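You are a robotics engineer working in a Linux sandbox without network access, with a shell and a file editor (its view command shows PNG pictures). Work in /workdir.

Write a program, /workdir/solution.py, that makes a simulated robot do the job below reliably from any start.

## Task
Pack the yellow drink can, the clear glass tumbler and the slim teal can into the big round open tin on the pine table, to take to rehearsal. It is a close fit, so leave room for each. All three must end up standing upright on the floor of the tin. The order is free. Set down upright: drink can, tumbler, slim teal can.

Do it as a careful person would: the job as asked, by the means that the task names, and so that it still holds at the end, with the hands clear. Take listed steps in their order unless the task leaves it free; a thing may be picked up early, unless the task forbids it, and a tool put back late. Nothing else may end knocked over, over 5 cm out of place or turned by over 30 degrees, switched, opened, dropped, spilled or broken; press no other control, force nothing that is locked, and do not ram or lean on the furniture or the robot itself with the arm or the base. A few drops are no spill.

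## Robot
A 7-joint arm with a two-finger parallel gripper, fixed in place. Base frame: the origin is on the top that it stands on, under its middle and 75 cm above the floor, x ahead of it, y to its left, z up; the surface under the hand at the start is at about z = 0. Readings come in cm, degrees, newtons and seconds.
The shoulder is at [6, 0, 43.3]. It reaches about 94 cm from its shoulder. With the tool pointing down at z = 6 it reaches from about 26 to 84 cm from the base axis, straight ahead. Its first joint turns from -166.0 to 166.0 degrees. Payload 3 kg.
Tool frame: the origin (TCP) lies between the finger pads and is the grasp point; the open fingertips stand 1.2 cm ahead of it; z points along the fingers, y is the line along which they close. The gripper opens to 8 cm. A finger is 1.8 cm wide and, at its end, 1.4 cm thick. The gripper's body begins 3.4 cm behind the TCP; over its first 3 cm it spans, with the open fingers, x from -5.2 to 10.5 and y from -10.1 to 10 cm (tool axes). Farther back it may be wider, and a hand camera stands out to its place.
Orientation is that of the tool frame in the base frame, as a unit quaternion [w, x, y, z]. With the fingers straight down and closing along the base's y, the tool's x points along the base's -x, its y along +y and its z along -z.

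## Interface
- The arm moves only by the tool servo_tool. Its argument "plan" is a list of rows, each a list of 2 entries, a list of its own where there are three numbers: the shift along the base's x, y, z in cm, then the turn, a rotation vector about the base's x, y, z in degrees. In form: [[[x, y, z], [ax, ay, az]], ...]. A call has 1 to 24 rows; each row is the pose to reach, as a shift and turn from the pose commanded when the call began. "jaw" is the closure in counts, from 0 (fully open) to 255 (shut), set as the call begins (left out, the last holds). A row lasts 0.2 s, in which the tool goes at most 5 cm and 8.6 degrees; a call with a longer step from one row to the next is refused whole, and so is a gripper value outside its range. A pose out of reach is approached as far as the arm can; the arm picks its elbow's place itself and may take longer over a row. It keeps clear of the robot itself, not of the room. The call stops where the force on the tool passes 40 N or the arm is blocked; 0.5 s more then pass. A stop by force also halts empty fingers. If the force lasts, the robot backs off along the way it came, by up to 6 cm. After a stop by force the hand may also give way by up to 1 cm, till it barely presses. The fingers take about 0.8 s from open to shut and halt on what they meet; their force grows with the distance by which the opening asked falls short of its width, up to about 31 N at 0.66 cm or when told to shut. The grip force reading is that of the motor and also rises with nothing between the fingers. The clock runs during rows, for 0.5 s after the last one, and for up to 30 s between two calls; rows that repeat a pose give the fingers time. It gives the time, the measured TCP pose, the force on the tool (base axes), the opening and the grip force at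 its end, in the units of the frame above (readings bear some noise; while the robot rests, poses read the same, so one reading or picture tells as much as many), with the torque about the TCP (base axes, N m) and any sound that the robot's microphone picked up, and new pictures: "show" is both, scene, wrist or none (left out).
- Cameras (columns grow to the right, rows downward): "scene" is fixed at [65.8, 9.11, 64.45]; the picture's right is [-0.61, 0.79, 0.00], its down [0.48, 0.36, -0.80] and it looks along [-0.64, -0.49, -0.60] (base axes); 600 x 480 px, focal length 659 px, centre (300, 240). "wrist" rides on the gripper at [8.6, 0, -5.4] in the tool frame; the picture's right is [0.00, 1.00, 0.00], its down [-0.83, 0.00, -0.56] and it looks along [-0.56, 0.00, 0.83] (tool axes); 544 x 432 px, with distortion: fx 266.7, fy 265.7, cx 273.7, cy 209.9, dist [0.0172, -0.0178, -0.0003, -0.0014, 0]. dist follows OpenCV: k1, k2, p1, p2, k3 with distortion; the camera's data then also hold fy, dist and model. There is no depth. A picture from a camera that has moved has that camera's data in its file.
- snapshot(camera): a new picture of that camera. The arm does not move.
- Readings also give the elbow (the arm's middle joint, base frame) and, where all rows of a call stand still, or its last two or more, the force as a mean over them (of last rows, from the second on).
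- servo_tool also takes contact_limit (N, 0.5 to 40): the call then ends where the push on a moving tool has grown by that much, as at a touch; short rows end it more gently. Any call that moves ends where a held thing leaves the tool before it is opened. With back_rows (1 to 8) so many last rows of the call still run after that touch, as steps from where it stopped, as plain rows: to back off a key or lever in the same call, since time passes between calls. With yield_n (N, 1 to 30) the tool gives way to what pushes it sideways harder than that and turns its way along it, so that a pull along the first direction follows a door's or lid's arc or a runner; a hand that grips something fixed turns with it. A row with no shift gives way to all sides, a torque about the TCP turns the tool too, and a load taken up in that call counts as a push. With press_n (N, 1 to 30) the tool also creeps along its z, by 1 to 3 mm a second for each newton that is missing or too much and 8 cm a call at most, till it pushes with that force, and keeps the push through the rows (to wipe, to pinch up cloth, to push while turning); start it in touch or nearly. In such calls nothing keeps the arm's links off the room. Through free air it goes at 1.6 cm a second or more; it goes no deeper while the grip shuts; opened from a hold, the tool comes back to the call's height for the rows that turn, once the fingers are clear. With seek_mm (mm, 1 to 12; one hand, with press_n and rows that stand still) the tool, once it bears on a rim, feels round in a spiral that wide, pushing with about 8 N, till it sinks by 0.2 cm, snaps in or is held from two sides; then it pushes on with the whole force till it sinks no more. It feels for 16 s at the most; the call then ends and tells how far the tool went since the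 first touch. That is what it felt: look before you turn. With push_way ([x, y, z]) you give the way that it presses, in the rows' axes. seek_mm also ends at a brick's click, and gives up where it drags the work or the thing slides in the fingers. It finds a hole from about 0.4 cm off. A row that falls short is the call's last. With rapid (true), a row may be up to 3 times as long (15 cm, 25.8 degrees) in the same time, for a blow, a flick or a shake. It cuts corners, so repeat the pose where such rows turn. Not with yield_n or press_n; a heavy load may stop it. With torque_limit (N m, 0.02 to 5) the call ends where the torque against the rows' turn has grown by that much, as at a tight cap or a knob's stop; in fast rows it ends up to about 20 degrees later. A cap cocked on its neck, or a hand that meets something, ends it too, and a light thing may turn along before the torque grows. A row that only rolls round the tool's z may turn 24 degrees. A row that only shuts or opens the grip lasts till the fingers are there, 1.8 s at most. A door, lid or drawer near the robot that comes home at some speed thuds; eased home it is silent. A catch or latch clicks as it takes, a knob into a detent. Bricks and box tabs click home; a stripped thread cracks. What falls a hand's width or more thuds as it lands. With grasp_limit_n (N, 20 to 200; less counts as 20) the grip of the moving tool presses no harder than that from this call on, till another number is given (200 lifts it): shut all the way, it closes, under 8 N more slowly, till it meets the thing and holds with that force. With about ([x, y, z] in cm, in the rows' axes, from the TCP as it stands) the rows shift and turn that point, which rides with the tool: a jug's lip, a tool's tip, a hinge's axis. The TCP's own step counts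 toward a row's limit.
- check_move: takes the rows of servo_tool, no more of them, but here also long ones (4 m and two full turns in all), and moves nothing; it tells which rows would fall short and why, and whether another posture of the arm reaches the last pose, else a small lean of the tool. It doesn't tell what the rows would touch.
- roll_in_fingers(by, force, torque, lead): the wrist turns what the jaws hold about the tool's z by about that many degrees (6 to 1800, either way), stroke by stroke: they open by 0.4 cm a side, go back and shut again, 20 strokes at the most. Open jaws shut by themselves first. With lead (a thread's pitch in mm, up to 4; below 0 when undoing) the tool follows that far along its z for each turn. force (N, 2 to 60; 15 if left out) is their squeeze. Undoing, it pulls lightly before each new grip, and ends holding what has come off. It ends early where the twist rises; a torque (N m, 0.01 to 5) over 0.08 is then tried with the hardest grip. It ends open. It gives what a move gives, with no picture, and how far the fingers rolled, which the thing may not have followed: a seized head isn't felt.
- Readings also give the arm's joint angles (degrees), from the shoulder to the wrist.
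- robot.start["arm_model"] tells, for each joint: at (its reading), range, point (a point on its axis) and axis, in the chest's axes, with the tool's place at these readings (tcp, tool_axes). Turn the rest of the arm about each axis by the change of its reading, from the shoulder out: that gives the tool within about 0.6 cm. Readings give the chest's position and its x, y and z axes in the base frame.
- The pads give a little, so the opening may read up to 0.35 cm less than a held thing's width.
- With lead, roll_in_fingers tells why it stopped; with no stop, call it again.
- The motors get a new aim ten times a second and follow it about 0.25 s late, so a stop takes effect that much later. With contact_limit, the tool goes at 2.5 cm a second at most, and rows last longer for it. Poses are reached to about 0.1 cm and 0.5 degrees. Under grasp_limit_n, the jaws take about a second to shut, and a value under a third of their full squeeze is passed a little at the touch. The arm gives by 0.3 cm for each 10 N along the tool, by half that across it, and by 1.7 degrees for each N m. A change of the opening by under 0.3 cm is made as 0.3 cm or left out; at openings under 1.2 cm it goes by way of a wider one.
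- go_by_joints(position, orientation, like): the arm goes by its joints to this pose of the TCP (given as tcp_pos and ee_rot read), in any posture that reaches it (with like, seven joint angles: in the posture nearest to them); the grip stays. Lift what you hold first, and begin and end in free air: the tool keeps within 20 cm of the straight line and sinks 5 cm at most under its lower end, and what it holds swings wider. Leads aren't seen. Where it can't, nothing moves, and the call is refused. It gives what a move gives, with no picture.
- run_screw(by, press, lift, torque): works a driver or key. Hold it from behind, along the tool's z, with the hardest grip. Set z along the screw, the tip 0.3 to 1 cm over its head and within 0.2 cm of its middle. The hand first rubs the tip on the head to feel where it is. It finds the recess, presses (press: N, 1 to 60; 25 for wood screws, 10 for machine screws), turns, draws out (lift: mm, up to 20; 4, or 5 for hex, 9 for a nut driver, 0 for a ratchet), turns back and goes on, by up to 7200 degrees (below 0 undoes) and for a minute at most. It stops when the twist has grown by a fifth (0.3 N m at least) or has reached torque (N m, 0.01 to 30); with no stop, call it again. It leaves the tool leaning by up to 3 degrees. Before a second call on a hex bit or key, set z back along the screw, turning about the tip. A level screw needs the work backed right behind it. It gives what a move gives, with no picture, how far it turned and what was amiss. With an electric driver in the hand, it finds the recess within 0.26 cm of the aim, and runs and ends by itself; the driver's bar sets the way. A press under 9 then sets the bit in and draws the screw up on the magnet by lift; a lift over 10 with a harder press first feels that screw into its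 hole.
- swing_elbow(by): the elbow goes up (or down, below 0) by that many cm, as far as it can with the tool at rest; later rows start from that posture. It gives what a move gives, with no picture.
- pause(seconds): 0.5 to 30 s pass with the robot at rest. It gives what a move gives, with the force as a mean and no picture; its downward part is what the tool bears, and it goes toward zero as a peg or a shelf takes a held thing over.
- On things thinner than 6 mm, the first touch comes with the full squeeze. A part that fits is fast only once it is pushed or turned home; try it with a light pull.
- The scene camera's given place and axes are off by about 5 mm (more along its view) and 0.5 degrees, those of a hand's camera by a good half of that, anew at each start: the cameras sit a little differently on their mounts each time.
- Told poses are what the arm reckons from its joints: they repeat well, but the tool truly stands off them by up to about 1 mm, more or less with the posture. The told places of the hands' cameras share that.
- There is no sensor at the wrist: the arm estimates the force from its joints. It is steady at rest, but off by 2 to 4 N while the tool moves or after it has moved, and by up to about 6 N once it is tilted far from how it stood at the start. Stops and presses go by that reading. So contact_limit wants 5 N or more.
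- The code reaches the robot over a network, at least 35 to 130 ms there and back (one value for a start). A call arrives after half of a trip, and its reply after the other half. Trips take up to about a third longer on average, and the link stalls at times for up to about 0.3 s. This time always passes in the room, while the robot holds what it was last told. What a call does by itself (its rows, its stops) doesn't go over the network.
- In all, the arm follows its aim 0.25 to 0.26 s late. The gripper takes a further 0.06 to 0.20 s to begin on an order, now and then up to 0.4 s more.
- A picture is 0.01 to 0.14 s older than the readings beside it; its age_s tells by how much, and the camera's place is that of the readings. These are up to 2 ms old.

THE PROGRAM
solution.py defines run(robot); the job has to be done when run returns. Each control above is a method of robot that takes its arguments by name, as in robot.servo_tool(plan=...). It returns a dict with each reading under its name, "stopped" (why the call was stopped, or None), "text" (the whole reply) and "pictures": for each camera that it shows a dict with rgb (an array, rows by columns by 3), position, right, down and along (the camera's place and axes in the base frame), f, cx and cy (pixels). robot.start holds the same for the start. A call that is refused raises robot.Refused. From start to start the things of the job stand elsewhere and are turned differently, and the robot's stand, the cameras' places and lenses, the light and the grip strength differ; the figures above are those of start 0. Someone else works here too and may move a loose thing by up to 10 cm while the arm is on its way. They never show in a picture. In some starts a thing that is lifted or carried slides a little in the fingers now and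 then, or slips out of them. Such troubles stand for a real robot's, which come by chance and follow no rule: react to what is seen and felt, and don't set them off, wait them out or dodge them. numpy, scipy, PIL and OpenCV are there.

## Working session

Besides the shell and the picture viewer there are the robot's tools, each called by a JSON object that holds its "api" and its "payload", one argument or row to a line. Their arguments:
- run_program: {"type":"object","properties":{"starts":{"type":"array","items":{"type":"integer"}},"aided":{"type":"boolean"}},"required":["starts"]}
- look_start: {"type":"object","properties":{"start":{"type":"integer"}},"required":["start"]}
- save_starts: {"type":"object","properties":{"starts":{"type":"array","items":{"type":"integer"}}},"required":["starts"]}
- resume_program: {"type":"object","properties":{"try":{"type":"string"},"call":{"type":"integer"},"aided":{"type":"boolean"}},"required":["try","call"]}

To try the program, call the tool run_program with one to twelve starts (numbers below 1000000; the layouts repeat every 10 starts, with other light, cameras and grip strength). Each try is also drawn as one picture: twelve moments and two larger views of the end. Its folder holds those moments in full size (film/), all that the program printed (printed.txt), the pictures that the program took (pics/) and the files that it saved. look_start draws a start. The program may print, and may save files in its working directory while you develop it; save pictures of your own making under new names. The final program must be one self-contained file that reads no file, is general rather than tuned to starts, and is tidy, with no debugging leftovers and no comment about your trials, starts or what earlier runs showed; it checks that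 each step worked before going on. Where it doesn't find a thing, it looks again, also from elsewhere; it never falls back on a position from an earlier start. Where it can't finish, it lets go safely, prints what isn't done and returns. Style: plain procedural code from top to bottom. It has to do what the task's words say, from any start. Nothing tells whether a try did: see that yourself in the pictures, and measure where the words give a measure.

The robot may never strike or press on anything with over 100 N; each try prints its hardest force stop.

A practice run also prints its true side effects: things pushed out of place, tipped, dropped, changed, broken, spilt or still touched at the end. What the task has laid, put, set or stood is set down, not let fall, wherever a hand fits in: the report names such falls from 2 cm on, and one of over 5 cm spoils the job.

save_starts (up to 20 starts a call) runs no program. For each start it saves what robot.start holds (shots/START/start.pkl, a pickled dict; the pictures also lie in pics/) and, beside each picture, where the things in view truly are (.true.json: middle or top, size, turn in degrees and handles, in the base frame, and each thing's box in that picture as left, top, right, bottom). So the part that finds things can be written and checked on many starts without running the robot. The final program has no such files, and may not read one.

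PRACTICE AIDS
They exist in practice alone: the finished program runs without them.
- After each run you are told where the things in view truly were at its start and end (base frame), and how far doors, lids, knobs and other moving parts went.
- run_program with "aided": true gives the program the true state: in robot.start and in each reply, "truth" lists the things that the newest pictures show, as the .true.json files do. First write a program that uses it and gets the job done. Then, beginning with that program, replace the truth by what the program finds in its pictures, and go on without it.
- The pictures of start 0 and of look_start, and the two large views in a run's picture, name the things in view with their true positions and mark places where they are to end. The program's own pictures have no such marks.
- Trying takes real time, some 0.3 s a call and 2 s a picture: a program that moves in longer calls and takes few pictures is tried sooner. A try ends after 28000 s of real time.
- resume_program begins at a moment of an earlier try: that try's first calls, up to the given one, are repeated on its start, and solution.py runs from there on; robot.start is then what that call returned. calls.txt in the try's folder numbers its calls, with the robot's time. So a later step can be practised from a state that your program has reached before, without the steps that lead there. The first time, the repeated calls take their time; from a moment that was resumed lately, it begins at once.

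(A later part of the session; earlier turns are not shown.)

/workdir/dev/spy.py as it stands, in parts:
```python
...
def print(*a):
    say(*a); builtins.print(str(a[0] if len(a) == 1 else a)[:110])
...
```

View /workdir/runs/044_start2131/film.png

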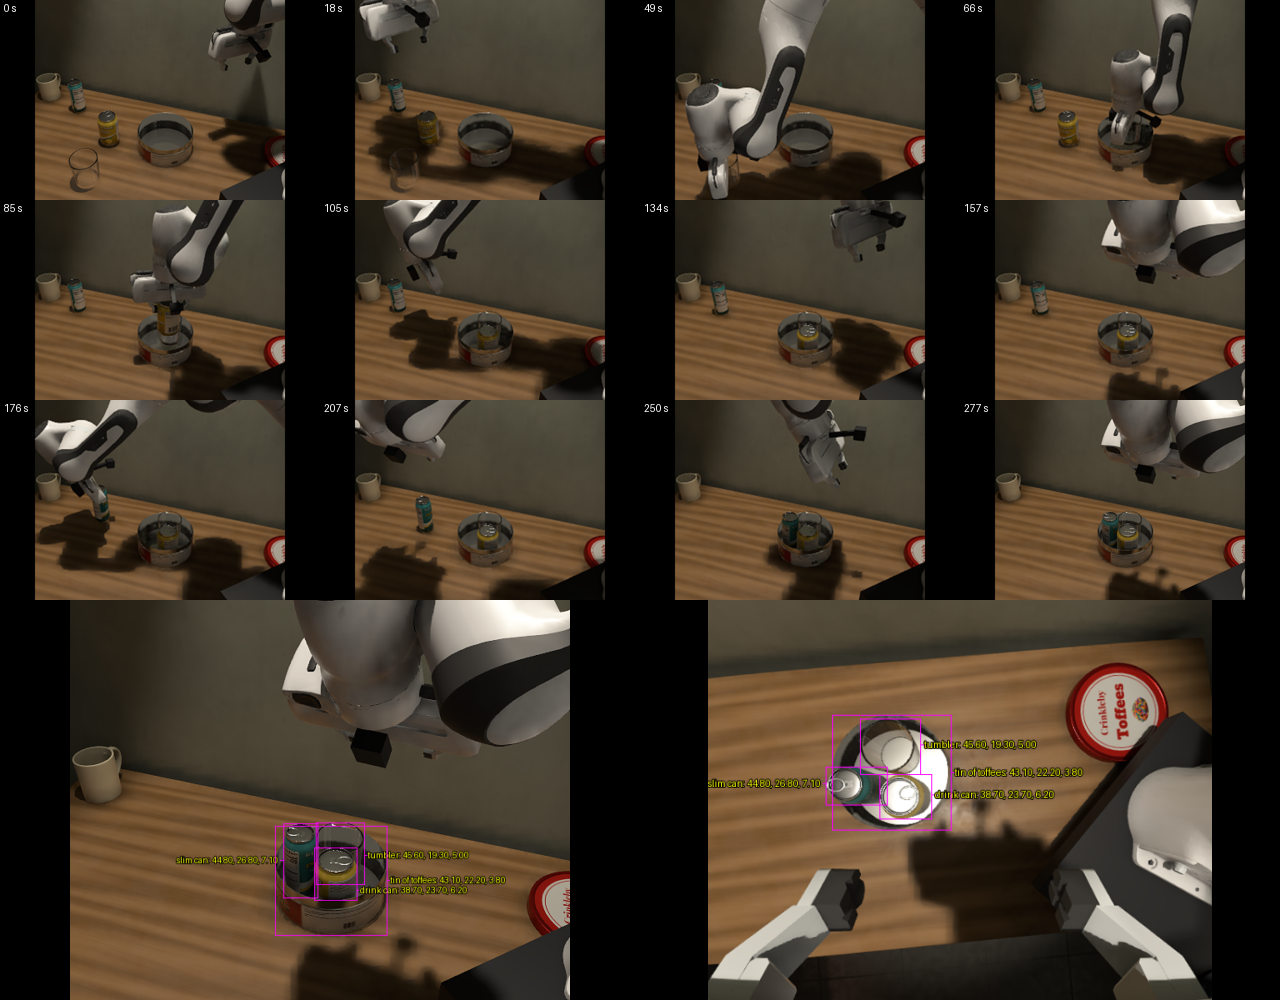

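```bash
cd /workdir/runs; cat 045_start40010/printed.txt; ls 045_start40010/pics | tr '\n' ' '; echo; ls 044_start2131/pics | tr '\n' ' '; sed -n '70,110p' 044_start2131/calls.txt | tr '\n' ';'
```

```text
Trying again: the drink can is no longer where it was
Trying again: the drink can is not seen where it was set down
000_scene.json 000_scene.png 000_wrist.json 000_wrist.png 004_wrist.json 004_wrist.png 008_wrist.json 008_wrist.png 011_wrist.json 011_wrist.png 015_wrist.json 015_wrist.png 018_wrist.json 018_wrist.png 022_wrist.json 022_wrist.png 025_wrist.json 025_wrist.png 029_wrist.json 029_wrist.png 030_scene.json 030_scene.png 035_wrist.json 035_wrist.png 046_wrist.json 046_wrist.png 055_wrist.json 055_wrist.png 060_wrist.json 060_wrist.png 068_wrist.json 068_wrist.png 071_wrist.json 071_wrist.png 075_wrist.json 075_wrist.png 079_wrist.json 079_wrist.png 082_wrist.json 082_wrist.png 086_wrist.json 086_wrist.png 089_wrist.json 089_wrist.png 093_wrist.json 093_wrist.png 094_scene.json 094_scene.png 099_wrist.json 099_wrist.png 109_wrist.json 109_wrist.png 118_wrist.json 118_wrist.png 123_wrist.json 123_wrist.png 127_wrist.json 127_wrist.png 130_wrist.json 130_wrist.png 133_wrist.json 133_wrist.png 137_wrist.json 137_wrist.png 140_wrist.json 140_wrist.png 144_wrist.json 144_wrist.png 147_wrist.json 147_wrist.png 148_scene.json 148_scene.png 152_wrist.json 152_wrist.png 162_wrist.json 162_wrist.png 170_wrist.json 170_wrist.png 174_wrist.json 174_wrist.png 178_wrist.json 178_wrist.png 181_wrist.json 181_wrist.png 184_wrist.json 184_wrist.png 188_wrist.json 188_wrist.png 191_wrist.json 191_wrist.png 194_wrist.json 194_wrist.png 197_wrist.json 197_wrist.png 199_scene.json 199_scene.png 
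000_scene.json 000_scene.png 000_wrist.json 000_wrist.png 004_wrist.json 004_wrist.png 008_wrist.json 008_wrist.png 012_wrist.json 012_wrist.png 015_wrist.json 015_wrist.png 019_wrist.json 019_wrist.png 022_wrist.json 022_wrist.png 026_wrist.json 026_wrist.png 029_wrist.json 029_wrist.png 030_scene.json 030_scene.png 035_wrist.json 035_wrist.png 046_wrist.json 046_wrist.png 055_wrist.json 055_wrist.png 060_wrist.json 060_wrist.png 071_wrist.json 071_wrist.png 080_wrist.json 080_wrist.png 086_wrist.json 086_wrist.png 108_wrist.json 108_wrist.png 112_wrist.json 112_wrist.png 115_wrist.json 115_wrist.png 118_wrist.json 118_wrist.png 122_wrist.json 122_wrist.png 125_wrist.json 125_wrist.png 129_wrist.json 129_wrist.png 132_wrist.json 132_wrist.png 134_scene.json 134_scene.png 139_wrist.json 139_wrist.png 154_wrist.json 154_wrist.png 158_wrist.json 158_wrist.png 161_wrist.json 161_wrist.png 164_wrist.json 164_wrist.png 168_wrist.json 168_wrist.png 171_wrist.json 171_wrist.png 175_wrist.json 175_wrist.png 178_wrist.json 178_wrist.png 179_scene.json 179_scene.png 183_wrist.json 183_wrist.png 192_wrist.json 192_wrist.png 200_wrist.json 200_wrist.png 206_wrist.json 206_wrist.png 209_wrist.json 209_wrist.png 212_wrist.json 212_wrist.png 215_wrist.json 215_wrist.png 219_wrist.json 219_wrist.png 222_wrist.json 222_wrist.png 225_wrist.json 225_wrist.png 228_wrist.json 228_wrist.png 229_scene.json 229_scene.png 70 108.8 s servo_tool;71 109.7 s servo_tool;72 112.7 s servo_tool;73 114.4 s servo_tool;74 114.7 s check_move;75 115.0 s check_move;76 115.5 s check_move;77 115.8 s check_move;78 117.9 s servo_tool;79 118.2 s check_move;80 118.5 s check_move;81 118.8 s check_move;82 119.0 s check_move;83 119.3 s check_move;84 122.7 s servo_tool;85 124.0 s servo_tool;86 126.9 s servo_tool;87 128.3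 s servo_tool;88 128.4 s check_move;89 131.1 s servo_tool;90 131.9 s servo_tool;91 132.0 s check_move;92 134.2 s servo_tool;93 135.1 s servo_tool;94 135.2 s check_move;95 137.8 s servo_tool;96 138.7 s servo_tool;97 138.8 s check_move;98 140.8 s servo_tool;99 141.6 s servo_tool;100 141.8 s check_move;101 144.4 s servo_tool;102 145.2 s servo_tool;103 145.4 s check_move;104 148.4 s servo_tool;105 149.2 s servo_tool;106 149.4 s check_move;107 153.0 s servo_tool;108 153.8 s servo_tool;109 154.0 s check_move;110 156.4 s servo_tool;
```

```bash
cd /workdir/runs; python3 - <<'EOF'
from PIL import Image
ims=[Image.open(f'045_start40010/pics/{n}_wrist.png') for n in ('109','118','170')]
W=Image.new('RGB',(544*3,432))
for k,i in enumerate(ims): W.paste(i,(k*544,0))
W.save('/tmp/a.png')
EOF
```

```text
(no output)
```

View /tmp/a.png

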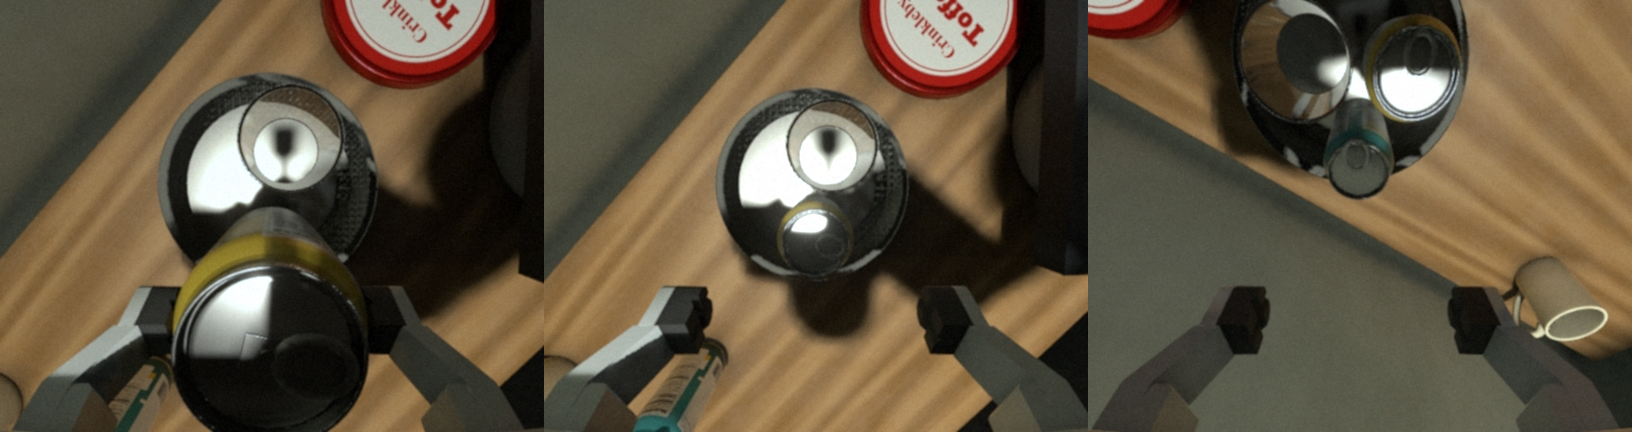

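```bash
cd /workdir/runs && python3 - <<'EOF'
from PIL import Image
import glob
D=sorted(glob.glob('044_*')+glob.glob('045_*'))
W=Image.new('RGB',(6*330,4*262))
for k,d in enumerate(D): W.paste(Image.open(d+'/film.png').crop((708,600,1212,1000)).resize((330,262)),((k%6)*330,(k//6)*262))
W.save('/tmp/ends.png'); print(len(D))
EOF
cmp ../solution.py ../dev/cand_v3.py && cmp ../solution.py 045_start51124/solution.py && echo same; grep -c "truth\|open(\|pickle" ../solution.py; grep -l "slipped" 04[345]_*/printed.txt | wc -l; grep -l "no longer where" 04[345]_*/printed.txt | wc -l; grep -l "Not done" 04[345]_*/printed.txt | wc -l; grep "#" ../solution.py | grep -v "# ---"
```

```text
24
same
0
9
15
0
# Heights and radii of the circles that show on each thing: its foot, its print and its top.
# The openings at which a thing is in the fingers; a can may have slid to its neck.
# Where to look from: along the table, in from the wall, height, yaw towards the wall, lean.
        # The tin's inside mirrors false rims; the true one parts grey metal from warm wood.
```

View /tmp/ends.png

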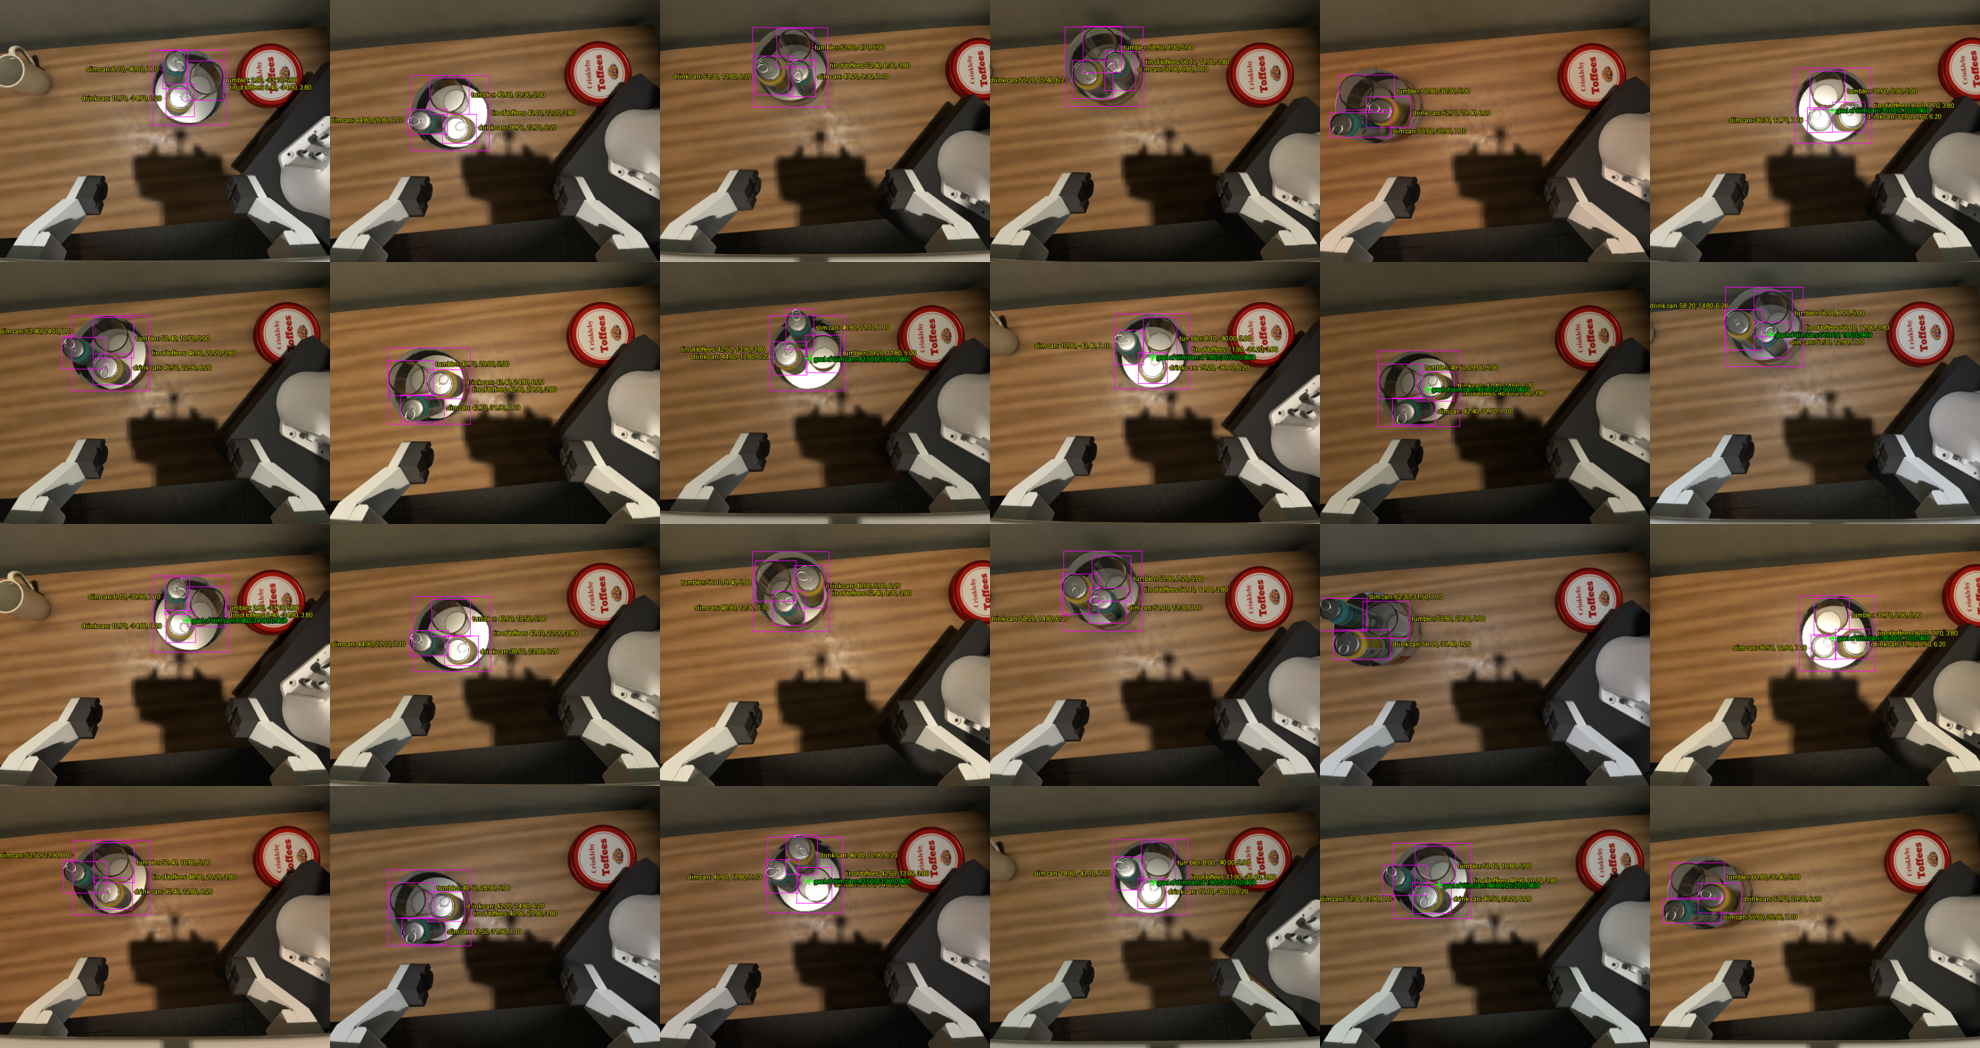

